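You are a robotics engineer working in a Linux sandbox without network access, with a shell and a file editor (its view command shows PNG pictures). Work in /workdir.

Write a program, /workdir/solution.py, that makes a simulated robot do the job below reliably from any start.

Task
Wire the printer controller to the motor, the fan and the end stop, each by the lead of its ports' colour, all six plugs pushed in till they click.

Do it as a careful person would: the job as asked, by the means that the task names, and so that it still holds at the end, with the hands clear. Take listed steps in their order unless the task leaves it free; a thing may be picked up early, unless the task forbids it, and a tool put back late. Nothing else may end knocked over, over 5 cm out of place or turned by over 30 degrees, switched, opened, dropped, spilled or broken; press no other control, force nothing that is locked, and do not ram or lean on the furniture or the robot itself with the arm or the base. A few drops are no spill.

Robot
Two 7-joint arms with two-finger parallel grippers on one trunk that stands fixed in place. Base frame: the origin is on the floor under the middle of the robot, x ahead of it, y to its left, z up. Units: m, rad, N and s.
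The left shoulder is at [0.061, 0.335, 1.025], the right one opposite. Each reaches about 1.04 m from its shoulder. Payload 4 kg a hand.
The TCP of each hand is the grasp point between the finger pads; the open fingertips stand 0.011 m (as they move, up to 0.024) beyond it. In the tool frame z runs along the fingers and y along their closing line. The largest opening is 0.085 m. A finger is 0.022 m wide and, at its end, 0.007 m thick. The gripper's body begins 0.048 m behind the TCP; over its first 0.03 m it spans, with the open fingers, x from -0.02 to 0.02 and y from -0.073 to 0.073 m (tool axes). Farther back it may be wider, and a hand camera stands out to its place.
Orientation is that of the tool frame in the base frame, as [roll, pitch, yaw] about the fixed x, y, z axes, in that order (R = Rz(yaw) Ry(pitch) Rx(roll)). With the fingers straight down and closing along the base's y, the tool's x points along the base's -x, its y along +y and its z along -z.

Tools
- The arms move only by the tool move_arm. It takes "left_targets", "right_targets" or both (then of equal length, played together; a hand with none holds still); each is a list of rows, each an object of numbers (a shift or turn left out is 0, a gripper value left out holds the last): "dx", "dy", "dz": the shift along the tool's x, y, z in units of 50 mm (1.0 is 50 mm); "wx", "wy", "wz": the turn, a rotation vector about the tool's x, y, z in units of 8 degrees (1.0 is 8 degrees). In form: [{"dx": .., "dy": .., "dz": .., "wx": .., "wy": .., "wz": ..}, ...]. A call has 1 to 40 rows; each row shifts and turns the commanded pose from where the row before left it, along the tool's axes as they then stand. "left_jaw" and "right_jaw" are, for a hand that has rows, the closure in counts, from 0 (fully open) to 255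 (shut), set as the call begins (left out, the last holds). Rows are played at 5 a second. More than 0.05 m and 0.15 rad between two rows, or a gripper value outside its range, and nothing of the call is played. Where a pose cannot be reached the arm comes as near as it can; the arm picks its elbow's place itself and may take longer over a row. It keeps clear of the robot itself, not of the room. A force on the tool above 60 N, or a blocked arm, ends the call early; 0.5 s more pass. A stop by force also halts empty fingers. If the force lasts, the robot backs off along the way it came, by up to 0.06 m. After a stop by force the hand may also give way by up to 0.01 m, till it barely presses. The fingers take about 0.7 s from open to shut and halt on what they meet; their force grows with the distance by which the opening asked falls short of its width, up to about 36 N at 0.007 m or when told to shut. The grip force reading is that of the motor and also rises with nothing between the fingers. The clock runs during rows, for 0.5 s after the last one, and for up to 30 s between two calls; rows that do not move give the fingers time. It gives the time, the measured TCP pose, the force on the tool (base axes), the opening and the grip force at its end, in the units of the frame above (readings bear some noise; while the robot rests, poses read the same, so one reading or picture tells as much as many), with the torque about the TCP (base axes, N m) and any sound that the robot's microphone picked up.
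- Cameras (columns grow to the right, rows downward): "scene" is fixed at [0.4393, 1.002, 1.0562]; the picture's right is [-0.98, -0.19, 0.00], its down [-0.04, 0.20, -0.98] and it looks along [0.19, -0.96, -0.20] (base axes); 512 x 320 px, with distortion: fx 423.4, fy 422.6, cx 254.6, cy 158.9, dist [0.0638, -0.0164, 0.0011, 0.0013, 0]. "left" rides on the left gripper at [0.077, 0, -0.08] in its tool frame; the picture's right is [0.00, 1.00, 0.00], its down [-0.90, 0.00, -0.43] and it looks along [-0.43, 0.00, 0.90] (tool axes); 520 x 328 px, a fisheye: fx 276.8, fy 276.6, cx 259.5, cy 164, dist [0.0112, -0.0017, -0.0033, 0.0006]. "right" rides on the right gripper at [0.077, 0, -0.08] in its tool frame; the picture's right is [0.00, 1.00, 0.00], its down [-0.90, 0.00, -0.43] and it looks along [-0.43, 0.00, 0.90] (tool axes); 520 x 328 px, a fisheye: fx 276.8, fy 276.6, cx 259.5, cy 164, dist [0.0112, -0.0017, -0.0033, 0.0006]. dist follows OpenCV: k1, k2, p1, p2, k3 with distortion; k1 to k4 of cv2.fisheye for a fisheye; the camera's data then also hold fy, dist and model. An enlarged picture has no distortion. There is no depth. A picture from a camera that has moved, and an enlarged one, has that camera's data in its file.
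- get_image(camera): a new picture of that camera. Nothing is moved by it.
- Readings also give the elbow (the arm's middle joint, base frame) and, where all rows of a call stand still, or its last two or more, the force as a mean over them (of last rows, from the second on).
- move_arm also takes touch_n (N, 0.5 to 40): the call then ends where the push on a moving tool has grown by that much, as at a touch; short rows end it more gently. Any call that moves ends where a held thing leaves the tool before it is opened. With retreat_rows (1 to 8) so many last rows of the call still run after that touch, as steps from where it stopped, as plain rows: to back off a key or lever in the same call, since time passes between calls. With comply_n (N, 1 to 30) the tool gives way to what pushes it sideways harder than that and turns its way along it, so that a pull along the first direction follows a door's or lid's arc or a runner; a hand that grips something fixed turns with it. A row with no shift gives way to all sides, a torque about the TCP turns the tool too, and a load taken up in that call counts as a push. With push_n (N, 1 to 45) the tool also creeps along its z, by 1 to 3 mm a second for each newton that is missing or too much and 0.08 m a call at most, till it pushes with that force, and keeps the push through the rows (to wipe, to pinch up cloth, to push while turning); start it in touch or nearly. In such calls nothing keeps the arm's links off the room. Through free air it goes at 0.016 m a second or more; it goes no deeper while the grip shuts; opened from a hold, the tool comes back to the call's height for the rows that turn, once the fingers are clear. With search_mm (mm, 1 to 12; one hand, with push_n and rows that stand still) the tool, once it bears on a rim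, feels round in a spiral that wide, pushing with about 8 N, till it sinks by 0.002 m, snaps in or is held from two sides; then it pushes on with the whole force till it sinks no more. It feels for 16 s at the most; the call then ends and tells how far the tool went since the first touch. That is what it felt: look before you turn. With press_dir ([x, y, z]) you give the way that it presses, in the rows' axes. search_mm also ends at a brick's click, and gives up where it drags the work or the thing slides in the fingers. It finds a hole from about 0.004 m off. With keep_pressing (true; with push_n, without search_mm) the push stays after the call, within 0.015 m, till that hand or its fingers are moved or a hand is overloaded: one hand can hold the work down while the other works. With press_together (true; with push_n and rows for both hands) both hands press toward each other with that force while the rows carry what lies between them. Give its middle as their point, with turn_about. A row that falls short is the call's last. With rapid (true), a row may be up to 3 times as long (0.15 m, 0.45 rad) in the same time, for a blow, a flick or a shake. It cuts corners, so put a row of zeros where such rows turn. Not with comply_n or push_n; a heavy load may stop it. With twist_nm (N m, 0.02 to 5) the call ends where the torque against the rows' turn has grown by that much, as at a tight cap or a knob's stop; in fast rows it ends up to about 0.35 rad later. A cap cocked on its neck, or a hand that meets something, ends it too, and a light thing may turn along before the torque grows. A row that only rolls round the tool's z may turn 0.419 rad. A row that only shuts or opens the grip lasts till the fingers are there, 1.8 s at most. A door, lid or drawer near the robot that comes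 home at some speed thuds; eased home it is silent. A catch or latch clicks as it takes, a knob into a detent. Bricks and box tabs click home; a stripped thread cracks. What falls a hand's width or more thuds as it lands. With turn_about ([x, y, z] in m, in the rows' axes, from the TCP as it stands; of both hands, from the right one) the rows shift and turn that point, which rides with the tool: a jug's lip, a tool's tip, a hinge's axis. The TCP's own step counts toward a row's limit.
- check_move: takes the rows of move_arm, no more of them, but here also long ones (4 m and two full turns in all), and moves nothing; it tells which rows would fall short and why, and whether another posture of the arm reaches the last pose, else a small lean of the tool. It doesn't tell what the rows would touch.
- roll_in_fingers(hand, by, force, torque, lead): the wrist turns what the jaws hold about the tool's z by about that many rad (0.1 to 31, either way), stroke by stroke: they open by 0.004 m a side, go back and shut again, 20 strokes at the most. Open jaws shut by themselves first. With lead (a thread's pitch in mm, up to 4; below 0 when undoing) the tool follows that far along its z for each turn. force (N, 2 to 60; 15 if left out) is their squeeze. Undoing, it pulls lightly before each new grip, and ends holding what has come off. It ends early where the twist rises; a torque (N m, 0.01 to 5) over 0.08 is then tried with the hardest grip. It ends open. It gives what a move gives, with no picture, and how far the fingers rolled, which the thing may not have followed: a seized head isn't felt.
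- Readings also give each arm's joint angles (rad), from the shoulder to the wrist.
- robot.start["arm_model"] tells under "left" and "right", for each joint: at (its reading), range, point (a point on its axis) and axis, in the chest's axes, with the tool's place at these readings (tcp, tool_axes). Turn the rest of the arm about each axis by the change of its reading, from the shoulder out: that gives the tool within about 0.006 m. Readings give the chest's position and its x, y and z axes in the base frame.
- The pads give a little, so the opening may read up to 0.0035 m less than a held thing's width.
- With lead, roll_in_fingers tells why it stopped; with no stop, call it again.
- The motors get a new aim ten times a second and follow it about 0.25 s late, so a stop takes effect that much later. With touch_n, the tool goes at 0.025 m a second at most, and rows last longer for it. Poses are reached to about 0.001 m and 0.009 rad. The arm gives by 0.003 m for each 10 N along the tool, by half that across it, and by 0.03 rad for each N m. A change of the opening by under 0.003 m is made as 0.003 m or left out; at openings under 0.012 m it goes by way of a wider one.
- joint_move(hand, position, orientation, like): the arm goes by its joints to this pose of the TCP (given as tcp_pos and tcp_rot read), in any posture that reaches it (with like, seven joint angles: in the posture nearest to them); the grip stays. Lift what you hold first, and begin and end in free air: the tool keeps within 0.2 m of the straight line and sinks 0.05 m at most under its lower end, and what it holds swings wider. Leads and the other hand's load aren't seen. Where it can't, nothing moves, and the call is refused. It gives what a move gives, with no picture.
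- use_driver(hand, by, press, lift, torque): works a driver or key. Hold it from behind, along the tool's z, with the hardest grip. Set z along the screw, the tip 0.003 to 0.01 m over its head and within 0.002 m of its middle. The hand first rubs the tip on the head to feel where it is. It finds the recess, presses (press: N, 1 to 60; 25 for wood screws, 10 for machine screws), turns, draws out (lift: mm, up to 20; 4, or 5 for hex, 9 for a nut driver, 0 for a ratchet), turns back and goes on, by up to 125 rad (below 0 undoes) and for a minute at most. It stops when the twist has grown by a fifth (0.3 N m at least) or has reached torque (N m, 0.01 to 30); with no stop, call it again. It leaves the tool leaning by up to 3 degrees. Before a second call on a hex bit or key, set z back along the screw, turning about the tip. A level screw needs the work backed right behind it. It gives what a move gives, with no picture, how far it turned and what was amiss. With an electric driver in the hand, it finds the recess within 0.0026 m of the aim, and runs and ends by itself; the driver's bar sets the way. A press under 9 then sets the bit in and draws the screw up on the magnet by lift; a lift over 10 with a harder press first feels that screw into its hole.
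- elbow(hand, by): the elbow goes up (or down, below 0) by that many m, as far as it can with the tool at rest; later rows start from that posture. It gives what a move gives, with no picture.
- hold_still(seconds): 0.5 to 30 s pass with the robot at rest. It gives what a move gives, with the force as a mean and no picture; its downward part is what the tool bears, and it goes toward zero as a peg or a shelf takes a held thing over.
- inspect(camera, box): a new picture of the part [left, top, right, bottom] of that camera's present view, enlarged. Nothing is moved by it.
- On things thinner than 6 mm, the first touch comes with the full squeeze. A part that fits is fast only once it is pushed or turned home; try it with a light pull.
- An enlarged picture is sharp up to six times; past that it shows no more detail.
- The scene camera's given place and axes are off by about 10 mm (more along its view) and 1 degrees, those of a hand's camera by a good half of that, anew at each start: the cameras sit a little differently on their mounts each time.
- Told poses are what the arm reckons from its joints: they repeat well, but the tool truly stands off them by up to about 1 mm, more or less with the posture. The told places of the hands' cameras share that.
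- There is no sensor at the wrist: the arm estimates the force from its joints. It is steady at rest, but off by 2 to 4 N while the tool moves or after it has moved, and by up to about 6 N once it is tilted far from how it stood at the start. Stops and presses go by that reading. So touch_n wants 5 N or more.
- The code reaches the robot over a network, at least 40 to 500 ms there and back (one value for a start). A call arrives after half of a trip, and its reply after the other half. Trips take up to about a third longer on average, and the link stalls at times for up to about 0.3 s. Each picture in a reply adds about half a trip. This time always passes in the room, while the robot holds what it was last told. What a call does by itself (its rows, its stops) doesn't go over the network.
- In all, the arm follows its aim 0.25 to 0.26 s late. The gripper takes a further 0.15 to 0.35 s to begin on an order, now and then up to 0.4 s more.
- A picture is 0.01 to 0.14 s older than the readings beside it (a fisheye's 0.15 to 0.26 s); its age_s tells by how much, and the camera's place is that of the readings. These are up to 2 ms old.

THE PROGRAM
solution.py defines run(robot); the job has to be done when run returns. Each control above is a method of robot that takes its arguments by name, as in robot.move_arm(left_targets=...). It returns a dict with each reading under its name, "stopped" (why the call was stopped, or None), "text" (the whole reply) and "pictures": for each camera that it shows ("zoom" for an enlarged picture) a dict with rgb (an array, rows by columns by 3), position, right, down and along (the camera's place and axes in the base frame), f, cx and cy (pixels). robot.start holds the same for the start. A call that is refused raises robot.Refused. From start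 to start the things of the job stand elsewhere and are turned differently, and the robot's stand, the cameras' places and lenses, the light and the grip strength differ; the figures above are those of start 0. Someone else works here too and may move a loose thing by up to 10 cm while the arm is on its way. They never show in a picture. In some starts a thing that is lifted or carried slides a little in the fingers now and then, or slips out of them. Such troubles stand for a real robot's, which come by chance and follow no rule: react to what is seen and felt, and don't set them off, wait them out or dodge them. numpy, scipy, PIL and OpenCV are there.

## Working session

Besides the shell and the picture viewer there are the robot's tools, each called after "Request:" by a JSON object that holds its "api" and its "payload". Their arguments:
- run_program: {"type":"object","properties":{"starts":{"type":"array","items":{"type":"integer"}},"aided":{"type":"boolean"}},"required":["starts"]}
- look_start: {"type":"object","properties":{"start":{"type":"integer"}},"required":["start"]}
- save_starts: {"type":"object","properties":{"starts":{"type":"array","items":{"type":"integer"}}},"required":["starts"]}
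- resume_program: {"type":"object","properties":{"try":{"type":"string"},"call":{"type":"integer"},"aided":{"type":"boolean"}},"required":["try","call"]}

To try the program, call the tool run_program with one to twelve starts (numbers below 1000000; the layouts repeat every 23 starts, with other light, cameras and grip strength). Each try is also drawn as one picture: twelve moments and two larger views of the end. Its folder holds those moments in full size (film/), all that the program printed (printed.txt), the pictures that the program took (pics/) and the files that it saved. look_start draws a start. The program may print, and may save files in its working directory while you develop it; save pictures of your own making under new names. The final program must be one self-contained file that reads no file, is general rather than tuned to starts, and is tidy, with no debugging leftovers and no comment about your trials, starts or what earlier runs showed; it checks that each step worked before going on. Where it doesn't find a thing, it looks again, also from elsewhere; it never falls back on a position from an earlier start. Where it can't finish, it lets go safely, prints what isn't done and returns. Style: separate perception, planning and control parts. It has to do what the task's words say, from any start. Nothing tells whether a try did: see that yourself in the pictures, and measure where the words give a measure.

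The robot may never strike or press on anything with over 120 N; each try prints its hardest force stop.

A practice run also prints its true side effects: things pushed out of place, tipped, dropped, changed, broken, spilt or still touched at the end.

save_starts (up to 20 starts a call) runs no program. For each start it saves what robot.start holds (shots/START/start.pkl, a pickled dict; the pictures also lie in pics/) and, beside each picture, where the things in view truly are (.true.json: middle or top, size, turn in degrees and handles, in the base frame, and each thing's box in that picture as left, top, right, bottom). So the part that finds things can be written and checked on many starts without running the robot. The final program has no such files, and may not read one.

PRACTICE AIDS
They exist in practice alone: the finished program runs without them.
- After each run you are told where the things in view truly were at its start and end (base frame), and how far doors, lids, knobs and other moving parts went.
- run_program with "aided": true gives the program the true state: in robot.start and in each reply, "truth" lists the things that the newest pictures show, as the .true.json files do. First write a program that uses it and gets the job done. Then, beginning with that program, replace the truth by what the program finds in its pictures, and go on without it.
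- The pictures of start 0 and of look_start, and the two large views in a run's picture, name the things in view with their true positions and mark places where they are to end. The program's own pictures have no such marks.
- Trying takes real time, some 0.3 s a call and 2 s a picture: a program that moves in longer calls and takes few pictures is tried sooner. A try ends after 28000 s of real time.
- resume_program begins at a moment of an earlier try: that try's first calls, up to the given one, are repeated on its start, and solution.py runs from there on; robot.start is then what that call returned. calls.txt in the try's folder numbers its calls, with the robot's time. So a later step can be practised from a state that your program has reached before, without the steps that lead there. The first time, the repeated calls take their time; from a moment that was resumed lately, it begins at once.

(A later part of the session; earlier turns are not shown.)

```bash
cd /workdir && sed -n 331,760p src/d_control.py
```

```text
        """Opens the fingers a little and draws them out from among the leads."""
        arm = self.arm
        self.release(arm.opening + 10 * MM)
        if arm.pose.p[2] < self.row.bench + 0.08:
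            arm.move(withdrawn(arm.pose, APPROACH), step=10 * MM)

    def lower_load(self):
        """Lowers the plug till it or a finger touches."""
        arm = self.arm
        lowest = min(arm.pose(fingertips(arm.opening))[:, 2].min(), (arm.pose @ self.load.pose).p[2] - PLUG_HEIGHT / 2)
        arm.move(arm.pose.moved((self.row.bench + 1 * MM - lowest) * UP), step=3 * MM, touch_n=7)

    def bring_down(self, to_stay):
        """Takes the plug to a free spot on the bench, which is returned, and still holds it.

        The lead's other end follows somewhat, so the spot is chosen anew from above it.
        A plug that is taken backward goes past the spot first, which takes the spring out of its cable.
        """
        arm, row, held = self.arm, self.row, self.load.pose
        surroundings = [Surroundings(self.views, row, self.taken)]
        spot = free_spot(row, self.port, self.taken.pose, surroundings, self.spots, held, to_stay)
        self.travel(resting_hand(spot, held).moved(45 * MM * UP), careful=True)
        plug = Plug(self.load.colour, arm.pose @ held)
        surroundings.append(Surroundings([arm.look()], row, plug))
        spot = free_spot(row, self.port, spot, surroundings, self.spots, held, to_stay)
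        self.spots.append(spot)
        over = resting_hand(spot, held).moved(20 * MM * UP)
        backward = np.clip((self.taken.pose.p - spot.p) @ spot.R[:, 0], 0, 30 * MM)
        past = over.moved(-backward * spot.R[:, 0])
        if not arm.move(past.moved(25 * MM * UP), past, over, step=10 * MM, touch_n=10):
            raise Setback(f"the {plug.colour} plug did not get to a free spot")
        self.lower_load()
        return spot

    def check_hold(self, port):
        """Looks at the plug in the hand anew, in case it has slid or rolled."""
        colour, held = self.load.colour, self.load.pose
        if self.arm.opening < PLUG_WIDTH[colour] - 1.5 * MM:
            raise Setback(f"the {colour} plug slipped in the fingers")
        askew = self.arm.opening > PLUG_WIDTH[colour] + 0.35 * MM
        seen = self.look_in_hand((3, 1, 3, 8 if askew else 0.3, 8, 0.3))
        if seen.score < 0.45:
            raise Setback(f"the {colour} plug was not seen well between the fingers")
        self.load.pose = updated_hold(held, seen.pose, self.arm.camera.p)
        if not is_good_hold(self.row, port, self.load.pose, 8 * MM):
            raise Setback(f"the {colour} plug slid too far in the fingers")

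    def press_on(self, port):
        """Presses the plug to the bottom of the port, harder if it has not clicked yet. True if it has clicked."""
        for force in PRESS_FORCES:
            self.arm.press(port.pose.R[:, 0], force)
            if self.arm.clicked:
                break
        return self.arm.clicked

    def push_home(self, port, feel):
        """One push into the port, straight or feeling round for the slot. True if the plug clicked."""
        arm, axis = self.arm, port.pose.R[:, 0]
        seated = port.pose @ self.load.pose.inverse()
        arm.move(seated.moved(-26 * MM * axis), step=10 * MM, touch_n=12)
        arm.creep(seated, axis, (20, 15, 10.5), touch_n=8)
        arm.sounds.clear()
        if feel:
            arm.press(axis, PRESS_FORCES[0], search_mm=4)
        else:
            arm.move(seated.moved(11 * MM * axis), step=1.2 * MM, touch_n=21)
        at_the_slot = arm.clicked or (seated.p - arm.pose.p) @ axis < NOSE_LENGTH + 1.5 * MM
        return at_the_slot and self.press_on(port)

    def insert(self, port):
        """Seats the plug that the hand holds, and lets go of it."""
        arm = self.arm
        for attempt in range(3):
            waiting = port.pose @ Pose([-55 * MM, 0, 0])
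            hand = within_reach(waiting @ self.load.pose.inverse(), waiting.p)
            if attempt:
                arm.move(hand, step=5 * MM, touch_n=12)
            else:
                self.travel(hand, careful=True)
            self.check_hold(port)
            if self.push_home(port, feel=attempt == 1):
                port.filled = True
                return self.let_go()
            self.draw_out(port)
        raise Setback(f"the plug did not click into {port}")

    def draw_out(self, port):
        """Pulls the plug straight back. The second move makes up for what the arm had given under a push."""
        out = self.arm.pose.moved(-26 * MM * port.pose.R[:, 0])
        if not all(self.arm.move(out, step=1.5 * MM, touch_n=40) for _ in range(2)):
            self.load = None
            raise Setback(f"the plug did not come out of {port}")
        port.filled = False

    def take_hold(self, port, pose, roll):
        """Shuts the fingers on the plug that sticks in a port at pose."""
        arm, hand = self.arm, grip_in_port(pose, roll)
        width = PLUG_WIDTH[port.colour] * np.cos(roll) + PLUG_HEIGHT * abs(np.sin(roll))
        self.travel(withdrawn(hand, APPROACH), width + 8 * MM)
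        if not arm.creep(hand, hand.R[:, 2], (22, 8, 0), touch_n=10):
            raise Setback(f"the fingers met something on their way to {port}")
        arm.grip(0)
        if abs(arm.opening - width) > 2 * MM:
            raise Setback(f"the fingers got no hold on the plug in {port}")
        self.taken, self.load = Plug(port.colour, pose), Plug(port.colour, arm.pose.inverse() @ pose)

    def transfer(self, source, target):
        """Takes the plug out of one port, with the hand rolled as the other calls for, and seats it there."""
        self.take_hold(source, source.pose, roll_for(target))
        self.draw_out(source)
        self.insert(target)

    def reseat(self, port, plug):
        """Presses on a plug that is not quite home. If it has not clicked even then, it is put in anew."""
        clicked_before = port.filled and port not in self.reseated
        self.take_hold(port, plug.pose, roll_for(port))
        self.reseated.append(port)
        self.arm.sounds.clear()
        if self.press_on(port) or clicked_before:
            port.filled = True
            return self.let_go()
        self.draw_out(port)
        self.insert(port)

    def tug(self, plug):
        """Moves a plug that can't be gripped toward a free spot by its cable."""
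        arm = self.arm
        self.tugs[plug.colour] += 1
        view = arm.look(plug.pose(corners([-0.17, -0.1, 0], [0, 0.1, 0])))
        grips = [cable_grip(self.row, plug, seen, self.misses) for seen in (view, *self.views)]
        grip = next((grip for grip in grips if grip), None)
        if grip is None:
            raise Setback(f"there is no way to take hold of the {plug.colour} lead")
        spot = free_spot(self.row, self.port, plug.pose, [Surroundings(self.views, self.row, plug)], self.spots)
        self.lower_onto(grip)
        arm.grip(0)
        self.misses.append(grip.hand)
        if arm.opening < CABLE_WIDTH / 2:
            raise Setback(f"the fingers missed the {plug.colour} cable")
        shift = tug_shift(self.row, plug, arm.pose([0, 0, TIPS_BEYOND_TCP]), spot)
        raised = arm.pose.moved(4 * MM * UP)
        arm.move(raised, raised.moved(shift), touch_n=7)
        self.port.plug_at = plug.middle + arm.pose.p - raised.p
        self.let_go()

    def recover(self):
        """Frees the hand. A plug is laid down at a free spot if the hand gets there, a cable where it is."""
        try:
            if self.load and self.arm.opening > PLUG_HEIGHT - 2 * MM:
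                self.bring_down(to_stay=True)
            elif self.load and self.arm.opening > CABLE_WIDTH / 4:
                self.lower_load()
        except Setback:
            self.lower_load()
        self.let_go()

    # The whole.

    def step(self):
        """Brings one plug nearer to its port."""
        row = self.row
        if self.hanging:
            self.port, plug = self.hanging.popitem()
            return self.reseat(self.port, plug)
        for colour in COLOURS:
            controller, device = row.ports_of(colour)
            if controller.filled and not device.filled and roll_for(device) and self.attempts[colour] < 12:
                self.port = device
                return self.transfer(controller, device)
        plugs = self.survey()
        if not plugs:
            raise Setback("no loose plug was found")
        plug = next_plug(row, plugs, self.misses, self.attempts)
        plugs.remove(plug)
        self.port, port = plug.port, first_stop(row, plug.port)
        if count_near(plug.pose, self.unclear, 20 * MM) > 1:
            return self.tug(plug)
        plug = self.look_closely(plug)
        limit = EASY_GRIP if self.tugs[plug.colour] < 2 else HARD_GRIP
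        grip = plug_grip(row, plug, port, Surroundings(plug.views, row, plug, plugs), self.misses, limit)
        if grip is None:
            return self.tug(plug)
        self.pick(plug, grip)
        for _ in range(2):
            if not self.holds_well(port):
                self.regrip()
        self.insert(port)

    def undone(self):
        return [port for port in self.row.ports if not port.filled or port in self.hanging]

    def work(self):
        self.arm.make_ready()
        self.find_boxes()
        self.wire()

    def wire(self):
        ports, unsure = self.row.ports, []
        self.port = ports[0]
        for _ in range(MOST_STEPS):
            try:
                self.check_ports(unsure)
                if not self.undone():
                    return
                unsure = []
                self.step()
                if all(port.filled for port in ports):
                    unsure = ports
            except (Setback, self.arm.robot.Refused) as setback:
                print(f"Setback: {setback}.")
                self.recover()
                unsure = unsure or self.row.ports_of(self.port.colour)
            self.attempts[self.port.colour] += 1

    def finish(self):
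        """Empties the hand and takes it clear of the work."""
        if self.row:
            if self.load:
                self.recover()
            self.travel(viewing_pose(self.arm.camera, self.row.frame([-0.1, 0, 0]), self.row.heading, 30 * DEG, 0.4),
                        FULL_OPENING)

    def report(self):
        if self.row is None:
            return "Not done: no lead is wired."
        undone = ", ".join(map(str, self.undone()))
        return f"Not done: {undone}." if undone else "Done: all six plugs clicked and are seen to be home."


def run(robot):
    job = Job(robot)
    for part in (job.work, job.finish):
        try:
            part()
        except (Setback, robot.Refused) as trouble:
            print(f"Stopped: {trouble}.")
    print(job.report())
```

```bash
cd /workdir && ls tools shots runs | head -150 && cat tools/devtail.py tools/ed.py tools/brief.sh tools/around.sh tools/resume.py tools/dev.py
```

```text
runs:
002_start1
004_start2
005_start2
006_start2
007_start2
008_start2
009_start2
010_start2
011_start0
011_start1
011_start4
011_start9
012_start1
012_start9
013_start1
013_start9
014_start1
014_start9
015_start1
015_start9
016_start0
016_start13
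016_start17
016_start5
017_start100
017_start125
017_start149
017_start173
017_start198
017_start26
017_start52
017_start76
018_start25
018_start27
018_start29
018_start35
018_start38
018_start39
018_start41
018_start42
018_start43
018_start44
018_start45
018_start49
019_start38
020_start230
020_start25
020_start258
020_start27
020_start289
020_start316
020_start35
020_start38
020_start41
020_start42
020_start45
020_start49
021_start316
022_start289
022_start316
022_start323
022_start35
022_start353
022_start377
022_start38
022_start401
022_start42
022_start430
022_start45
022_start458

shots:
0
1
10
11
12
13
14
15
16
17
18
19
2
20
21
22
3
4
5
6
7
8
9

tools:
around.sh
ba0.py
base.py
brief.sh
build.sh
cam.py
dev.py
devtail.py
ed.py
exp.py
homes.py
kin.py
lay.py
meas.py
meas2.py
mk.sh
mont.py
pushes.py
resume.py
show.sh
slides.py
swivel.py
t1.py
t10.py
t2.py
t3.py
t4.py
t5.py
t6.py
t7.py
t8.py
t9.py
transfers.py


# ======== development tracing (not part of the final program)
import pickle as _pickle, traceback as _tb, time as _time, functools as _ft
np.set_printoptions(precision=2, suppress=True, linewidth=200)
_out = None
_depth = [0]
_n = [0]
def _say(*a):
    global _out
    if _out is None: _out = open('out.txt', 'w')
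    print('  ' * _depth[0], *a, file=_out, flush=True)
def _f(x):
    if isinstance(x, Pose):
        e = Rotation.from_matrix(x.R).as_euler('xyz', degrees=True)
        return f"<{x.p*1000} {e.round(1)}>"
    if isinstance(x, Plug): return f"Plug({x.colour} {_f(x.pose)} s={x.score:.2f})"
    if isinstance(x, Port): return f"{x.box}/{x.colour}"
    if isinstance(x, Style): return f"Style(back {x.back/MM:.1f} lean {x.lean/DEG:.0f} roll {x.roll/DEG:.0f} gap {x.gap/MM:.1f} h {x.height/MM:.0f})"
    if isinstance(x, Grip): return f"Grip({_f(x.style)} cost {x.cost:.2f} stretch {stretch(x.hand):.3f} {_f(x.hand)})"
    if isinstance(x, Row): return 'Row' if _quiet[0] else 'Row ' + ' '.join(f"{k}{_f(v)}" for k, v in x.boxes.items())
    if isinstance(x, View): return f'V{getattr(x,"n","")}'
    if isinstance(x, (Job, Arm, Surroundings)): return ''
    if isinstance(x, (list, tuple)): return '[' + ', '.join(_f(y) for y in x) + ']' if len(x) < 13 else f'[{len(x)} items]'
    if isinstance(x, np.ndarray): return str((x * 1000).round(2)) if x.size < 30 else 'array'
    if isinstance(x, float): return f"{x:.4f}"
    return str(x)[:80]
_quiet = [False]
def _trace(owner, name, args=True):
    f = getattr(owner, name) if owner else globals()[name]
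    @_ft.wraps(f)
    def g(*a, **k):
        _quiet[0] = True
        head = name + '(' + (' '.join(_f(x) for x in a) + ' ' + ' '.join(f'{q}={_f(v)}' for q, v in k.items()) if args else '') + ')'
        _quiet[0] = False
        if owner: _say('>', head)
        _depth[0] += 1
        t = _time.process_time()
        try: r = f(*a, **k)
        except Exception as e:
            _depth[0] -= 1; _say('!', name, repr(e)); raise
        _depth[0] -= 1
        if not owner and name == 'plug_grip' and not a[3]: return r
        if not owner: _say('=', head, '->', _f(r), f'{_time.process_time()-t:.1f}s')
        elif r is not None: _say('<', name, _f(r))
        return r
    if owner: setattr(owner, name, g)
    else: globals()[name] = g
for _name in [n for n in vars(Job) if callable(vars(Job)[n]) and not n.startswith('_') and n not in ('look_from', 'look_with', 'report', 'travel', 'work', 'finish', 'step')]: _trace(Job, _name)
for _name in ('find_controller', 'find_row', 'calibrate', 'find_plugs', 'plug_grip', 'locate_loose', 'locate_released', 'cable_grip', 'free_spot', 'next_plug', 'locate_in_port', 'tug_shift'):
    if _name in globals(): _trace(None, _name, _name in ('locate_in_port',))
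_log = []
class _Spy:
    def __init__(s, robot): s._r = robot; s.start = robot.start; s.Refused = robot.Refused; s.calls = 0; s.last = robot.start
    def __getattr__(s, name):
        f = getattr(s._r, name)
        def g(**k):
            s.calls += 1
            try: r = f(**k)
            except Exception as e:
                _say('REFUSED', name, e); raise
            if name in ('get_image', 'inspect'):
                _n[0] = s.calls
                _log.append(dict(call=s.calls, picture=list(r['pictures'].values())[0], tcp=tcp(s.last, 'left').vector(), opening=s.last['left_opening'],
                                 mount=_job[0].arm.mount.vector(), row=_row()))
                _say(f'#{s.calls}', name, k.get('box', ''))
                return r
            s.last = r
            extra = [l[:170] for l in r['text'].split('\n') if not l.startswith(('right', 'chest', 'left_', 'clock', 'left joints'))]
            opts = {q: (np.round(v, 2).tolist() if q == 'press_dir' else v) for q, v in k.items() if q not in ('left_targets', 'right_targets', 'position', 'orientation', 'like')}
            _say(f'#{s.calls}', f"t{r['clock']:.0f}", name[:4], len(k.get('left_targets', [])), opts or '', _f(tcp(r, 'left')), 'F', r['left_force'], 'o', round(r['left_opening'] * 1000, 1),
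                 'q', np.round(r['left_joint angles'], 1).tolist(), 'e', np.round(r['left_elbow'], 2).tolist(), *extra)
            return r
        return g
_job = [None]
def _row():
    row = _job[0].row
    return row and (dict((k, v.vector()) for k, v in row.boxes.items()), [p.filled for p in row.ports])
_init = Job.__init__
def _init2(self, robot):
    _job[0] = self; _init(self, robot)
Job.__init__ = _init2
_vinit = View.__init__
def _vinit2(self, *a, **k):
    _vinit(self, *a, **k); self.n = _n[0]
View.__init__ = _vinit2
_run = run
def run(robot):
    try:
        (globals().get('experiment') or _run)(_Spy(robot))
    except Exception:
        _say(_tb.format_exc()); print(_tb.format_exc()[-600:])
    finally:
        _pickle.dump(_log, open('log.pkl', 'wb'))
def sub(path,*pairs):
    s=open(path).read()
    for a,b in pairs:
        assert s.count(a)==1,(s.count(a),a)
        s=s.replace(a,b)
    open(path,'w').write(s)
def swap(path,start,end,new):
    s=open(path).read()
    assert s.count(start)==1,(s.count(start),start)
    i=s.index(start); j=s.index(end,i+len(start)) if end else len(s)
    open(path,'w').write(s[:i]+new+s[j:])
A,B,C,D=['/workdir/src/'+n for n in ('a_head.py','b_perception.py','c_planning.py','d_control.py')]
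# usage: brief.sh run  -- one line per decision
grep -E '> pick|> regrip|leant|elbo|! |> transfer|> tug|tug_shift|free_spot|heard|REFUSED|< look_in_hand.*s=0\.[0-6]|> push_home.*True|locate_in_port.*s=0|Error' runs/$1*/out.txt | grep -v -E '! (wire|pick|insert|transfer|lay_down|tug) .*(came down|hand was stopped|slip|not seen|slid)' | sed -E 's/ q \[[^]]*\]( e \[[^]]*\])?//; s/^ +//; s/Plug\(/(/g; s/ +/ /g; s/Grip\(Style//; s/74[56]\.[0-9]+ ?\] \[ ?-?0\. -?0\.//g; s/stopped in row.*/STOP/; s/\) stretch.*//; s/(stretch [0-9.]+).*/\1/; s/move [0-9]+ \{.touch_n.: ([0-9]+)\}/T\1/' | cut -c1-${2:-170}
tail -1 runs/$1*/printed.txt
# usage: around.sh run pattern before after
grep -B$3 -A$4 -m1 -E "$2" runs/$1*/out.txt | grep -v -E 'find_plugs' | sed -E 's/ q \[[^]]*\]( e \[[^]]*\])?//; s/ +/ /g; s/stopped in row ([0-9]+).*/STOP \1/' | cut -c1-${5:-170}
# usage: resume.py run call [extra code]  -> builds solution.py that carries on from that call with the logged row
import sys,glob,pickle,os
run,call=sys.argv[1],int(sys.argv[2]); extra=sys.argv[3] if len(sys.argv)>3 else 'pass'
L=pickle.load(open(glob.glob(f'/workdir/runs/{run}*')[0]+'/log.pkl','rb'))
e=[x for x in L if x['call']<=call][-1]
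os.system('sh /workdir/tools/build.sh')
open('/workdir/solution.py','a').write(f'''
def experiment(robot):
    r=robot.move_arm(left_targets=[{{}}]); _job[0]=type('J',(),dict(arm=type('A',(),dict(mount=Pose())),row=None))
    robot.start=dict(r,pictures=robot.get_image(camera='left')['pictures'])
    job=Job(robot); job.arm.mount=Pose.from_vector(np.array({e['mount'].tolist()}))
    job.row=Row({{k:Pose.from_vector(np.array(v)) for k,v in {({k:v.tolist() for k,v in e['row'][0].items()})}.items()}})
    for p,f in zip(job.row.ports,{e['row'][1]}): p.filled=f
    {extra}
    job.wire(); job.finish(); print(job.report())
''')
print(e['call'],e['row'][1])
import sys, glob, json, pickle, os
sys.path.insert(0,'/workdir/tools')
from mont import mont
exec(''.join(open(f).read() for f in sorted(glob.glob('/workdir/src/*.py'))))
np.set_printoptions(precision=2,suppress=True,linewidth=160)
def overlay(view,plug,reach=0.5e-3,zoom=1):
    im=np.ascontiguousarray(view.rgb[...,::-1].astype(np.uint8))
    pts,edge,n,clear=plug_edges(view,plug.colour,plug.pose,reach)
    for p,e,c in zip(view.project(plug.pose(pts)),edge,clear):
        cv2.circle(im,tuple((e*16).astype(int)),24,(0,255,0) if c else (255,0,255),-1,cv2.LINE_AA,4)
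        cv2.circle(im,tuple((p*16).astype(int)),12,(0,0,0),-1,cv2.LINE_AA,4)
    return im
def fmt(pose): 
    v=pose.vector(); return f"{v[:3]*1000} {np.degrees(v[3:])}"
def load(run):
    d=glob.glob(f'/workdir/runs/{run}*')[0]; L={}
    for e in pickle.load(open(d+'/log.pkl','rb')):
        e['view']=View(e['picture'],Pose.from_vector(e['mount'])); e['hand']=Pose.from_vector(e['tcp'])
        if e['row']:
            r=Row({k:Pose.from_vector(v) for k,v in e['row'][0].items()})
            for p,f in zip(r.ports,e['row'][1]): p.filled=f
            e['row']=r
        L[e['call']]=e
    return L
def bgr(view): return np.ascontiguousarray(view.rgb[...,::-1].astype(np.uint8))
def eul(pose): return f"{pose.p*1000} {Rotation.from_matrix(pose.R).as_euler('xyz',degrees=True)}"
def sheet(L,ks,name='a',cols=4,w=400,h=320):
    ims=[]
    for k in ks:
        im=bgr(L[k]['view']) if not isinstance(k,np.ndarray) else k
        s=min(w/im.shape[1],h/im.shape[0]); im=cv2.resize(im,None,fx=s,fy=s,interpolation=cv2.INTER_AREA)
        im=cv2.copyMakeBorder(im,0,h-im.shape[0],0,w-im.shape[1],cv2.BORDER_CONSTANT)
        if not isinstance(k,np.ndarray): cv2.putText(im,str(k),(5,20),0,0.7,(0,0,255),2)
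        ims.append(im)
    while len(ims)%cols: ims.append(ims[0]*0)
    cv2.imwrite(f'/workdir/view/{name}.png',np.vstack([np.hstack(ims[i:i+cols]) for i in range(0,len(ims),cols)]))
```

```bash
cd /workdir && cat src/b_perception.py
```

```text
# -------------------------------------------------------------- perception

class View:
    """A picture with its camera. mount corrects the camera's told place."""

    def __init__(self, picture, mount=Pose()):
        axes = np.array([picture["right"], picture["down"], picture["along"]]).T
        self.told = Pose(picture["position"], Rotation.from_matrix(axes).as_matrix())
        self.pose = self.told @ mount
        self.rgb = picture["rgb"].astype(np.float32)
        self.focal = np.array([picture["f"], picture.get("fy", picture["f"])])
        self.centre = np.array([picture["cx"], picture["cy"]])
        self.fisheye = np.array(picture["dist"]) if picture.get("model") == "fisheye" else None
        self.size = np.array(self.rgb.shape[1::-1])

    def _lens(self, angle):
        return angle * (1 + angle ** 2 * np.polyval(self.fisheye[::-1], angle ** 2))

    def project(self, points, pose=None):
        local = (pose or self.pose).inverse()(points)
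        across, depth = local[..., :2], local[..., 2:]
        if self.fisheye is None:
            flat = across / np.maximum(depth, 1e-3)
        else:
            angle = np.arctan2(np.linalg.norm(across, axis=-1, keepdims=True), depth)
            flat = unit(across) * self._lens(np.minimum(angle, 1.3))
        return flat * self.focal + self.centre

    def on_plane(self, pixels, height):
        """Where the rays through the pixels meet a level plane."""
        flat = (np.asarray(pixels, float) - self.centre) / self.focal
        if self.fisheye is not None:
            angles = np.linspace(0, 1.3, 200)
            radius = np.linalg.norm(flat, axis=-1, keepdims=True)
            flat = unit(flat) * np.tan(np.interp(radius, self._lens(angles), angles))
        rays = np.concatenate([flat, np.ones_like(flat[..., :1])], -1) @ self.pose.R.T
        return self.pose.p + rays * (height - self.pose.p[2]) / np.minimum(rays[..., 2:], -1e-3)

    def scale(self, point):
        """Pixels to the metre at a point."""
        return self.focal[0] / np.linalg.norm(point - self.pose.p)

    def shows(self, points):
        pixels = self.project(points)
        return np.all((pixels >= 0) & (pixels <= self.size - 1), -1)

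    def at(self, layer, points):
        return sample(layer, self.project(points))

    def silhouette(self, points, grow=0.0):
        """The mask of the points' convex hull, grown by so many metres."""
        mask = np.zeros(self.rgb.shape[:2], np.uint8)
        hull = cv2.convexHull(np.clip(self.project(points), -3000, 3000).round().astype(np.int32))
        cv2.fillConvexPoly(mask, hull, 1)
        rim = int(round(2 * grow * self.scale(np.mean(points, 0))))
        if rim:
            cv2.polylines(mask, [hull], True, 1, min(rim, 200))
        return mask > 0

    @cached_property
    def smooth(self):
        return cv2.GaussianBlur(self.rgb, (0, 0), 0.7)

    @cached_property
    def brightness(self):
        return self.smooth.mean(-1)

    @cached_property
    def tint(self):
        """For each colour, its surplus over the others. It mixes linearly across an edge."""
        r, g, b = np.moveaxis(self.smooth, -1, 0)
        return {"blue": b - r, "red": r - g, "yellow": g - b}

    @cached_property
    def strength(self):
        """For each colour, how surely a pixel has it, from 0 to 1, whatever the shade."""
        r, g, b = np.moveaxis(self.smooth + 4, -1, 0)

        def ramp(value, low, high):
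            return np.clip((value - low) / (high - low), 0, 1)

        lit = ramp(self.smooth.max(-1), 25, 45)
        return {
            "blue": lit * ramp(1 - r / b, 0.15, 0.45) * ramp(1 - g / b, 0.05, 0.2) * ramp(g / r, 0.9, 1.05),
            "red": lit * ramp(1 - np.maximum(g, b) / r, 0.25, 0.55) * ramp(1 - (g - b) / r, 0.72, 0.82),
            "yellow": lit * ramp(1 - b / g, 0.35, 0.6) * ramp(g / r, 0.55, 0.68) * ramp(r / g, 0.95, 1.05),
            "teal": lit * ramp(1 - r / g, 0.2, 0.45) * ramp(g / b, 0.8, 0.92) * ramp(b / g, 0.7, 0.82),
        }

    @cached_property
    def leads(self):
        return np.max([self.strength[colour] for colour in COLOURS], 0)


def sample(layer, pixels):
    return map_coordinates(np.asarray(layer, np.float32), [pixels[..., 1], pixels[..., 0]], order=1, mode="nearest")


def outlines(mask):
    return cv2.findContours(mask.astype(np.uint8), cv2.RETR_EXTERNAL, cv2.CHAIN_APPROX_NONE)[0]


def find_edges(layer, pixels, normals, reach, gate=None):
    """Where the layer falls off along each outward normal, and by how much a pixel.

    With a gate, only edges count that have the gate high inside and low outside.
    """
    steps = np.arange(-reach - 4, reach + 4.25, 0.5)
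    line = pixels[:, None] + steps[:, None] * normals[:, None]
    fall = np.maximum(-2 * gaussian_filter1d(sample(layer, line), 1.5, axis=1, order=1), 0)
    merit = fall * (abs(steps) <= reach) / (1 + (steps / reach) ** 2)
    if gate is not None:
        step = 3 * normals[:, None]
        merit *= np.maximum(sample(gate, line - step) - sample(gate, line + step), 0)
    best = merit.argmax(1)
    each = np.arange(len(best))
    peak = np.maximum(fall - 0.4 * fall[each, best, None], 0) * (abs(steps - steps[best, None]) <= 2.5)
    offset = peak @ steps / np.maximum(peak.sum(1), 1e-9)
    return pixels + offset[:, None] * normals, merit[each, best]


# The row of boxes.

def find_controller(view):
    """A rough pose of the controller's middle port, from its teal lid and the side where the leads lie."""
    top = TYPICAL_BENCH + PORT_HEIGHT + BLOCKS["controller"][0][1][2] * MM
    mask = cv2.morphologyEx((view.strength["teal"] > 0.5).astype(np.uint8), cv2.MORPH_CLOSE, np.ones((5, 5)))
    leads = view.on_plane(np.argwhere(view.leads > 0.6)[:, ::-1], TYPICAL_BENCH)
    for outline in sorted(outlines(mask), key=cv2.contourArea, reverse=True)[:3]:
        lid = cv2.convexHull(view.on_plane(outline[:, 0], top)[:, :2].astype(np.float32))
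        middle, sides, angle = cv2.minAreaRect(lid)
        long, short = max(sides), min(sides)
        if not (0.115 < long < 0.19 and 0.045 < short < 0.09 and cv2.contourArea(lid) > 0.7 * long * short):
            continue
        pose = level([*middle, TYPICAL_BENCH + PORT_HEIGHT], angle * DEG + (sides[0] > sides[1]) * np.pi / 2)
        local = pose.inverse()(leads)
        sides_of_leads = local[(abs(local[:, 1]) < 0.3) & (abs(abs(local[:, 0]) - 0.17) < 0.12), 0]
        if len(sides_of_leads) > 50:
            facing = pose.heading + np.pi * (np.mean(sides_of_leads > 0) > 0.5)
            return level(pose.p, facing) @ Pose([-short / 2, 0, 0])
    return None


def slotted_blobs(view, colour):
    """The middles of the colour's blobs that have a dark slot in them."""
    middles = []
    for outline in outlines(view.strength[colour] > 0.5):
        hull = cv2.convexHull(outline)
        moments = cv2.moments(hull)
        if moments["m00"] < 40 or cv2.contourArea(outline) < 0.6 * moments["m00"]:
            continue
        middle = np.array([moments["m10"], moments["m01"]]) / moments["m00"]
        ring = middle + 0.75 * (hull[:, 0] - middle)
        value = view.smooth.max(-1)
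        if sample(value, middle[None])[0] < 0.8 * np.median(sample(value, ring)):
            middles.append(middle)
    return middles


def find_row(view, guess):
    """The row from a picture of its front. guess is the rough pose of the controller's middle port."""
    blobs = {colour: slotted_blobs(view, colour) for colour in COLOURS}
    ports = np.outer([1, 0, -1], [0, PORT_PITCH, 0])
    fits = []
    for triple in itertools.product(*blobs.values()):
        seen = view.on_plane(np.array(triple), guess.p[2])
        if np.linalg.norm(seen - guess(ports), axis=1).max() < 0.09:
            fit = least_squares(lambda x: (view.project(level(x[:3], x[3])(ports)) - triple).ravel(),
                                [*seen[1], guess.heading])
            if fit.cost < 3 and abs(fit.x[2] - guess.p[2]) < 0.08:
                fits.append(fit)
    if not fits:
        return None
    x = min(fits, key=lambda fit: fit.cost).x
    boxes = {"controller": level(x[:3], x[3])}
    for colour in COLOURS:
        points = view.on_plane(np.array(blobs[colour]), x[2])
        local = boxes["controller"].inverse()(points)
        misfit = abs(local[:, 0]) + ((abs(local[:, 1]) < 0.085) | (abs(local[:, 1]) > 0.4))
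        if misfit.min() > 0.04:
            return None
        boxes[DEVICE[colour]] = level(points[misfit.argmin()], x[3])
    return Row(boxes)


def patch_corners(pose):
    return pose(np.array([[0, -1, -1], [0, 1, -1], [0, 1, 1], [0, -1, 1]]) * [0, *PATCH_SIZE] / 2)


def measure_patch(view, port):
    """The pixels of the four corners of a port's patch, or None unless all its sides are seen."""
    expected = view.project(patch_corners(port.pose))
    area = cv2.contourArea(expected.astype(np.float32))
    shapes = [shape for shape in outlines(view.strength[port.colour] > 0.5)
              if 0.7 < cv2.contourArea(shape) / area < 1.4]
    if not shapes:
        return None
    shape = min(shapes, key=lambda shape: np.linalg.norm(shape.mean((0, 1)) - expected.mean(0)))
    quad = cv2.approxPolyDP(shape, 0.02 * cv2.arcLength(shape, True), True)[:, 0].astype(float)
    if len(quad) != 4 or quad.min() < 4 or (quad > view.size - 5).any():
        return None
    middle = quad.mean(0)
    order = [np.linalg.norm(quad - middle - corner, axis=1).argmin() for corner in expected - expected.mean(0)]
    if len(set(order)) < 4:
        return None
    lines = []
    for a, b in zip(quad[order], np.roll(quad[order], -1, 0)):
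        normal = unit((b - a)[::-1] * [1, -1])
        normal *= np.sign(normal @ (a - middle))
        along = a + np.linspace(0.1, 0.9, 30)[:, None] * (b - a)
        edge, _ = find_edges(view.tint[port.colour], along, np.tile(normal, (30, 1)), 5)
        _, spread, axes = np.linalg.svd(edge - edge.mean(0))
        if spread[1] / np.sqrt(30) > 0.4:
            return None
        lines.append(np.r_[axes[1], -axes[1] @ edge.mean(0)])
    crossings = np.cross(np.roll(lines, 1, 0), lines)
    return crossings[:, :2] / crossings[:, 2:]


def calibrate(row, sightings):
    """Fits the camera's mount and the boxes to sightings (view, port, corner pixels).

    Returns the mount, the new row and each sighting's misfit in metres.
    """
    names = list(row.boxes)

    def unpack(x):
        boxes = {name: level(x[6 + 4 * k:9 + 4 * k], x[9 + 4 * k]) for k, name in enumerate(names)}
        return Pose.from_vector(x[:6]), Row(boxes)

    def misfits(x):
        mount, fitted = unpack(x)
        return np.array([
            (view.project(patch_corners(fitted.ports[row.ports.index(port)].pose), view.told @ mount) - pixels)
            / view.scale(port.pose.p) for view, port, pixels in sightings])

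    start = np.r_[np.zeros(6), np.ravel([[*pose.p, pose.heading] for pose in row.boxes.values()])]
    leeway = np.r_[[6 * MM] * 3, [0.7 * DEG] * 3, [0.05] * (4 * len(names))]

    def residuals(x):
        return np.r_[misfits(x).ravel() / (0.1 * MM), (x - start) / leeway]

    x = least_squares(residuals, start, x_scale=leeway).x
    x = least_squares(residuals, x, x_scale=leeway, loss="cauchy").x
    return *unpack(x), np.sqrt((misfits(x) ** 2).mean((1, 2)))


# The plugs.

def hidden_by_row(view, row):
    """The mask of the boxes and of the plugs that are seated in them."""
    return np.any([view.silhouette(pose(corners(low, high))) for pose, low, high in row.blocks()], 0)


def match_plug(view, colour, middle, hidden):
    """The level pose near middle (a body's centre) that looks most like a plug, with a score of up to 1."""
    half = PLUG_WIDTH[colour] / 2
    parts = [
        grid(np.array([-19, -15, -11, -7, -3]) * MM, [2.5 * MM - half, 0, half - 2.5 * MM], [0]),
        grid(np.array([-25, -28, -31, -34, -38]) * MM, [0], [0]),
        np.vstack([grid(np.array([-18, -11, -4]) * MM, [-half - 4.5 * MM, half + 4.5 * MM], [0]),
                   grid([-28 * MM], [-7 * MM, 7 * MM], [0]), grid([6 * MM, 9 * MM], [-3 * MM, 3 * MM], [0])]),
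        grid([4.5 * MM, 5.5 * MM], [-1.5 * MM, 1.5 * MM], [2.5 * MM]),
        grid([5 * MM], [-half - 2 * MM, half + 2 * MM], [0]),
    ]
    shifts = middle + grid(*[np.arange(-4.5, 5, 1.5) * MM] * 2, [0])
    turns = turn(np.outer(np.arange(0, 360, 5) * DEG, UP))

    def read(layer, part):
        offsets = np.einsum("hij,pj->hpi", turns, part + [PLUG_LENGTH / 2, 0, 0])
        return view.at(layer, shifts[:, None, None] + offsets).mean(-1)

    own = view.strength[colour] * ~hidden
    covered = np.maximum(own, 0.6 * view.leads * ~hidden)
    body, tail, outside = read(covered, parts[0]), read(covered, parts[1]), read(own, parts[2])
    nose = np.clip(read(view.brightness, parts[3]) / (read(view.brightness, parts[4]) + 1) - 1, 0, 0.3) / 0.3
    score = 0.45 * body + 0.3 * tail + 0.25 * nose * (1 - read(view.leads, parts[3])) - 0.45 * outside
    i, k = np.unravel_index(score.argmax(), score.shape)
    return Plug(colour, Pose(shifts[i], turns[k]) @ Pose([PLUG_LENGTH / 2, 0, 0]), score[i, k], (view,))


def bench_points(row, height):
    """A millimetre grid over the bench in front of the row."""
    xs, ys = np.arange(-400, 120) * MM, np.arange(-500, 500) * MM
    return row.frame(grid(xs, ys, [height])).reshape(len(xs), len(ys), 3)


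def from_above(view, layers, points):
    pixels = view.project(points).astype(np.float32)
    return [cv2.remap(layer, pixels, None, cv2.INTER_LINEAR) for layer in layers]


def find_plugs(view, row, colour):
    """A lead's loose plugs on the bench: its thick places that have a nose and a tail."""
    hidden = hidden_by_row(view, row)
    points = bench_points(row, PLUG_HEIGHT / 2)
    own, every = from_above(view, [view.strength[colour] * ~hidden, view.leads * ~hidden], points)
    solid = cv2.morphologyEx((every > 0.5).astype(np.uint8), cv2.MORPH_CLOSE, np.ones((3, 3)))
    _, labels, extents, _ = cv2.connectedComponentsWithStats(solid)
    on_a_lead = np.hypot(extents[:, cv2.CC_STAT_WIDTH], extents[:, cv2.CC_STAT_HEIGHT])[labels] > 48
    share = cv2.GaussianBlur(own, (0, 0), 5) * on_a_lead * (cv2.distanceTransform(solid, cv2.DIST_L2, 5) >= 4.5)
    plugs = []
    for _ in range(6):
        i, k = np.unravel_index(share.argmax(), share.shape)
        if share[i, k] < 0.4:
            break
        cv2.circle(share, (int(k), int(i)), 13, 0, -1)
        plugs.append(match_plug(view, colour, points[i, k], hidden))
    return [plug for plug in plugs if plug.score > 0.55 and not is_a_boot(plug, view, row)]


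def is_a_boot(plug, view, row):
    """Whether what was taken for a loose plug is the boot of a seated one."""
    return any(sample(view.silhouette(port.pose(corners(*tail_box(15 * MM))), 3 * MM), view.project([plug.middle]))
               for port in row.ports_of(plug.colour) if port.filled)


def find_cable(view, row, colour):
    """Level poses along the straight stretches of a lead's cable, each with x along the cable."""
    points = bench_points(row, CABLE_WIDTH / 2)
    own, = from_above(view, [view.strength[colour] * ~hidden_by_row(view, row)], points)
    cells = points[own > 0.5]
    poses = []
    for cell in cells[::7]:
        near = cells[np.linalg.norm(cells - cell, axis=1) < 11 * MM]
        middle = near.mean(0)
        if len(near) < 30 or any(np.linalg.norm(middle - pose.p) < 10 * MM for pose in poses):
            continue
        _, spread, axes = np.linalg.svd(near - middle, full_matrices=False)
        along, across = spread[:2] / np.sqrt(len(near))
        if along > 5.5 * MM and across < 2 * MM:
            poses.append(level(middle, np.arctan2(axes[0, 1], axes[0, 0])))
    return poses


def other_leads(view, row, plug):
    """Where the picture shows any lead but the plug and the first stretch of its cable."""
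    own = view.silhouette(plug.pose(corners(*body_box(plug.colour))), 2 * MM)
    own |= view.silhouette(plug.pose(corners([-70 * MM, -9 * MM, -4 * MM], [-PLUG_LENGTH, 9 * MM, 2 * MM])))
    layers = [view.strength[colour] * ~(own & (colour == plug.colour)) for colour in COLOURS]
    return np.max(layers, 0) * ~hidden_by_row(view, row)


class Surroundings:
    """The space that leads take up around a plug, carved out of the views. neighbours are other loose plugs."""

    def __init__(self, views, row, plug, neighbours=()):
        self.views = views
        self.neighbours = neighbours
        self.others = [other_leads(view, row, plug) for view in views]

    def covered(self, points):
        """How surely any view shows another lead at each point."""
        return np.max([view.at(others, points) * view.shows(points) for view, others in zip(self.views, self.others)], 0)

    def occupied(self, points):
        """Whether each point is at a neighbour's nose, or has another lead's colour in all views that show it."""
        shown = np.array([view.shows(points) for view in self.views])
        coloured = np.array([view.at(view.leads, points) > 0.5 for view in self.views])
        taken = (coloured | ~shown).all(0) & (self.covered(points) > 0.5)
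        for neighbour in self.neighbours:
            local = neighbour.pose.inverse()(points)
            taken |= np.linalg.norm(local - np.clip(local, *nose_box(neighbour.colour)), axis=-1) < 1.5 * MM
        return taken


def distinct(plugs):
    """The best of each group of sightings of one plug, best first."""
    kept = []
    for plug in sorted(plugs, key=lambda plug: -plug.score):
        if all(np.linalg.norm(plug.middle - other.middle) > 14 * MM for other in kept):
            kept.append(plug)
    return kept


def box_outline(view, pose, low, high, rounding):
    """Points on the outline of a rounded box as the view sees it, their outward normals and their edges' numbers."""
    eye = pose.inverse()(view.pose.p)
    low, high = low + rounding, high - rounding
    points, normals, edges = [], [], []
    for axis in range(3):
        across = [k for k in range(3) if k != axis]
        for number, sides in enumerate(itertools.product((-1, 1), repeat=2)):
            outward = np.zeros(3)
            outward[across] = sides
            corner = np.where(outward > 0, high, low)
            facing = ((eye - corner) * outward)[across] > 0
            if facing[0] == facing[1]:
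                continue
            count = max(int((high - low)[axis] / (0.5 * MM)), 3)
            line = np.tile(corner, (count, 1))
            line[:, axis] = np.linspace(low[axis] + 0.4 * MM, high[axis] - 0.4 * MM, count)
            normal = unit(np.cross(np.eye(3)[axis], corner - eye))
            normal *= np.sign(normal @ outward)
            points.append(line + rounding * normal)
            normals.append(np.tile(normal, (count, 1)))
            edges.append(np.full(count, 4 * axis + number))
    return np.vstack(points), np.vstack(normals), np.concatenate(edges)


def plug_edges(view, colour, pose, reach, usable=None):
    """Pairs the outline of a plug at pose with edges in the picture, up to reach metres off.

    usable tells of points in space whether an edge may be sought there.
    Returns the model's points, the pixels found, their normals, and which of them were clear edges.
    """
    body, nose = body_box(colour) + np.array([[RIM_GLOSS], [-RIM_GLOSS]]), nose_box(colour)
    tail = view.silhouette(pose(corners(*tail_box(25 * MM))), 1 * MM)
    body_mask = view.silhouette(pose(corners(*body)), 0.3 * MM)
    found = []
    for box, rounding, excluded, layer, gate in (
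            (body, PLUG_ROUNDING, tail, view.tint[colour], view.strength[colour]),
            (nose, 0.0, body_mask, view.brightness * (1 - 0.7 * view.leads), None)):
        points, normals, edges = box_outline(view, pose, *box, rounding)
        pixels = view.project(pose(points))
        on_rib = (edges < 4) & (abs(points[:, 0] + 15 * MM) < 4.2 * MM)
        use = (sample(excluded, pixels) < 0.5) & ~on_rib & view.shows(pose(points))
        if usable:
            use &= usable(pose(points))
        points, pixels = points[use], pixels[use]
        normals = unit(view.project(pose(points + 0.1 * MM * normals[use])) - pixels)
        edge, merit = find_edges(layer, pixels, normals, max(reach * view.scale(pose.p), 2.0), gate)
        found.append((points, edge, normals, merit > 3))
    return [np.concatenate(part) for part in zip(*found)]


def fit_plug(views, colour, guess, leeway, reach=3 * MM, usable=None, roll=0.0):
    """The plug whose outline fits the pictures; its score is the share of the outline that was matched.

    leeway tells how far it may be from guess: along and about its own x, y and z, rolled about x by roll.
    The pictures after the first may each be shifted a little.
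    """
    leeway = np.r_[np.array(leeway) * np.repeat([MM, DEG], 3), [0.4 * MM] * (2 * len(views) - 2)]
    x, axes = np.zeros(len(leeway)), Pose(R=turn([roll, 0, 0]))

    def pose_at(x):
        return guess @ axes @ Pose.from_vector(x) @ axes.inverse()

    for reach in (reach, reach / 2, 1 * MM, 0.6 * MM, 0.5 * MM):
        edges = [plug_edges(view, colour, pose_at(x), reach, usable) for view in views]
        clear = np.concatenate([found[3] for found in edges])
        if clear.sum() < 12:
            return Plug(colour, guess, 0.0, views)

        def misfit(x):
            pose, shifts = pose_at(x), np.r_[0, 0, x[6:]].reshape(-1, 2)
            return np.concatenate([(((view.project(pose(points)) - edge) / view.scale(guess.p) + shift) * normals).sum(1)
                                   for view, shift, (points, edge, normals, _) in zip(views, shifts, edges)])[clear]

        def residuals(x):
            soft = misfit(x) / (0.3 * reach)
            return np.r_[np.sign(soft) * np.sqrt(np.log1p(soft ** 2) * 25 * len(views) / len(soft)), x / leeway]

        x = least_squares(residuals, x, x_scale=leeway, max_nfev=15).x
    return Plug(colour, pose_at(x), np.sum(abs(misfit(x)) < 0.25 * MM) / len(clear), views)


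def raised_guess(views, plug):
    """The height and pitch, along the first view's line of sight, at which all views agree best with a plug."""
    sight = views[0].pose.p - plug.middle
    inside = grid(np.array([-20, -14, -8, -2]) * MM, [-3 * MM, 3 * MM], [-3 * MM, 3 * MM])
    inside = np.vstack([inside, grid(np.arange(-36, -22, 2) * MM, [0], [0])])
    poses = [Pose(plug.middle + rise * sight / sight[2], plug.pose.R @ turn([0, pitch, 0])) @ Pose([along, 0, 0])
             for rise, pitch, along in grid(np.arange(0, 45, 2.5) * MM, np.arange(-20, 61, 10) * DEG,
                                            PLUG_LENGTH / 2 + np.array([-3, 0, 3]) * MM)]
    points = np.array([pose(inside) for pose in poses])
    agreement = sum(view.at(cv2.GaussianBlur(view.strength[plug.colour], (0, 0), 1.5 * MM * view.scale(plug.middle)),
                            points).mean(1) for view in views)
    return poses[agreement.argmax()]


def locate_loose(views, row, guess):
    """The loose plug near guess, or None. The first view is from above; the others tell if it is raised or tilted."""
    rough = find_plugs(views[0], row, guess.colour)
    if not rough:
        return None
    rough = min(rough, key=lambda plug: np.linalg.norm(plug.middle - guess.middle))
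    flat = fit_plug(views[:1], rough.colour, rough.pose, (3, 3, 0.02, 0.02, 0.02, 8))
    if flat.score < 0.9:
        raised = raised_guess(views, rough)
        starts = [flat.pose] + [raised @ Pose(R=turn([roll, 0, 0])) for roll in np.arange(-60, 91, 30) * DEG]
        free = max((fit_plug(views, rough.colour, start, (4, 3, 3, 20, 15, 10)) for start in starts),
                   key=lambda plug: plug.score)
        if np.abs((flat.pose.inverse() @ free.pose).vector()[2:5] / [1.2 * MM, 4 * DEG, 4 * DEG]).max() > 1:
            return Plug(free.colour, right_way_up(free.pose), free.score, views) if free.score > 0.4 else None
    return Plug(flat.colour, flat.pose, flat.score, views) if flat.score > 0.4 else None


def right_way_up(pose):
    """A plug is the same either way up; this is the pose with its z upward."""
    return pose if pose.R[2, 2] > 0 else Pose(pose.p, pose.R * [1, -1, -1])


def locate_in_hand(view, hand, opening, colour, held, leeway):
    """The plug between the pads, in the hand's frame, by those of its edges that stand free of them.

    In leeway, x is along the plug and y across the pads.
    """
    def free_of_pads(points):
        across = hand.inverse()(points)[:, 1]
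        return abs(across - (across.min() + across.max()) / 2) < opening / 2 - 1 * MM

    def fit(guess):
        roll = np.arctan(held.R[1, 2] / held.R[1, 1])
        return fit_plug([view], colour, hand @ guess, leeway, 4 * MM, free_of_pads, roll)

    plug = fit(held)
    if plug.score < 0.8 and leeway[4] > 1:
        slides = grid(np.array([0, -6, 6]) * MM, [0], [0], [0], np.array([0, -15, 15]) * DEG, [0])
        plug = max((fit(held @ Pose.from_vector(slide)) for slide in slides), key=lambda plug: plug.score)
    return Plug(colour, hand.inverse() @ plug.pose, plug.score)


def locate_released(view, plug):
    """A plug that has been released between the fingers, where its cable may have pushed it along, or None."""
    fits = [fit_plug([view], plug.colour, plug.pose @ Pose([along, 0, 0]), (4, 2, 0.5, 0.3, 2, 6), 4 * MM)
            for along in np.arange(-18, 19, 6) * MM]
    best = max(fits, key=lambda fit: fit.score)
    return best if best.score > 0.4 else None


def locate_in_port(view, port):
    """The plug that is in the port, wholly or in part, or None."""
    fits = [fit_plug([view], port.colour, port.pose @ Pose([-out, 0, 0]), (3, 1, 0.3, 1, 2, 5), 2.5 * MM,
                     usable=lambda points: port.pose.inverse()(points)[:, 0] < -7 * MM)
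            for out in (0, 4 * MM)]
    plug = max(fits, key=lambda plug: plug.score)
    return plug if plug.score > 0.5 else None


def gap_at(port, plug):
    """How far a plug stands short of the bottom of its port."""
    return -port.pose.inverse()(plug.pose.p)[0]
```

Request:
{"api": "save_starts", "payload": {"starts": [401,458,500,501,502,503,504,505,506,507,508,509,510,511,512,513,514,515,516,517]}}

```text
shots/401: start.pkl, pics/000_scene.true.json, pics/000_right.true.json, pics/000_left.true.json
shots/458: start.pkl, pics/000_scene.true.json, pics/000_right.true.json, pics/000_left.true.json
shots/500: start.pkl, pics/000_scene.true.json, pics/000_right.true.json, pics/000_left.true.json
shots/501: start.pkl, pics/000_scene.true.json, pics/000_right.true.json, pics/000_left.true.json
shots/502: start.pkl, pics/000_scene.true.json, pics/000_right.true.json, pics/000_left.true.json
shots/503: start.pkl, pics/000_scene.true.json, pics/000_right.true.json, pics/000_left.true.json
shots/504: start.pkl, pics/000_scene.true.json, pics/000_right.true.json, pics/000_left.true.json
shots/505: start.pkl, pics/000_scene.true.json, pics/000_right.true.json, pics/000_left.true.json
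shots/506: start.pkl, pics/000_scene.true.json, pics/000_right.true.json, pics/000_left.true.json
shots/507: start.pkl, pics/000_scene.true.json, pics/000_right.true.json, pics/000_left.true.json
shots/508: start.pkl, pics/000_scene.true.json, pics/000_right.true.json, pics/000_left.true.json
shots/509: start.pkl, pics/000_scene.true.json, pics/000_right.true.json, pics/000_left.true.json
shots/510: start.pkl, pics/000_scene.true.json, pics/000_right.true.json, pics/000_left.true.json
shots/511: start.pkl, pics/000_scene.true.json, pics/000_right.true.json, pics/000_left.true.json
shots/512: start.pkl, pics/000_scene.true.json, pics/000_right.true.json, pics/000_left.true.json
shots/513: start.pkl, pics/000_scene.true.json, pics/000_right.true.json, pics/000_left.true.json
shots/514: start.pkl, pics/000_scene.true.json, pics/000_right.true.json, pics/000_left.true.json
shots/515: start.pkl, pics/000_scene.true.json, pics/000_right.true.json, pics/000_left.true.json
shots/516: start.pkl, pics/000_scene.true.json, pics/000_right.true.json, pics/000_left.true.json
shots/517: start.pkl, pics/000_scene.true.json, pics/000_right.true.json, pics/000_left.true.json
```

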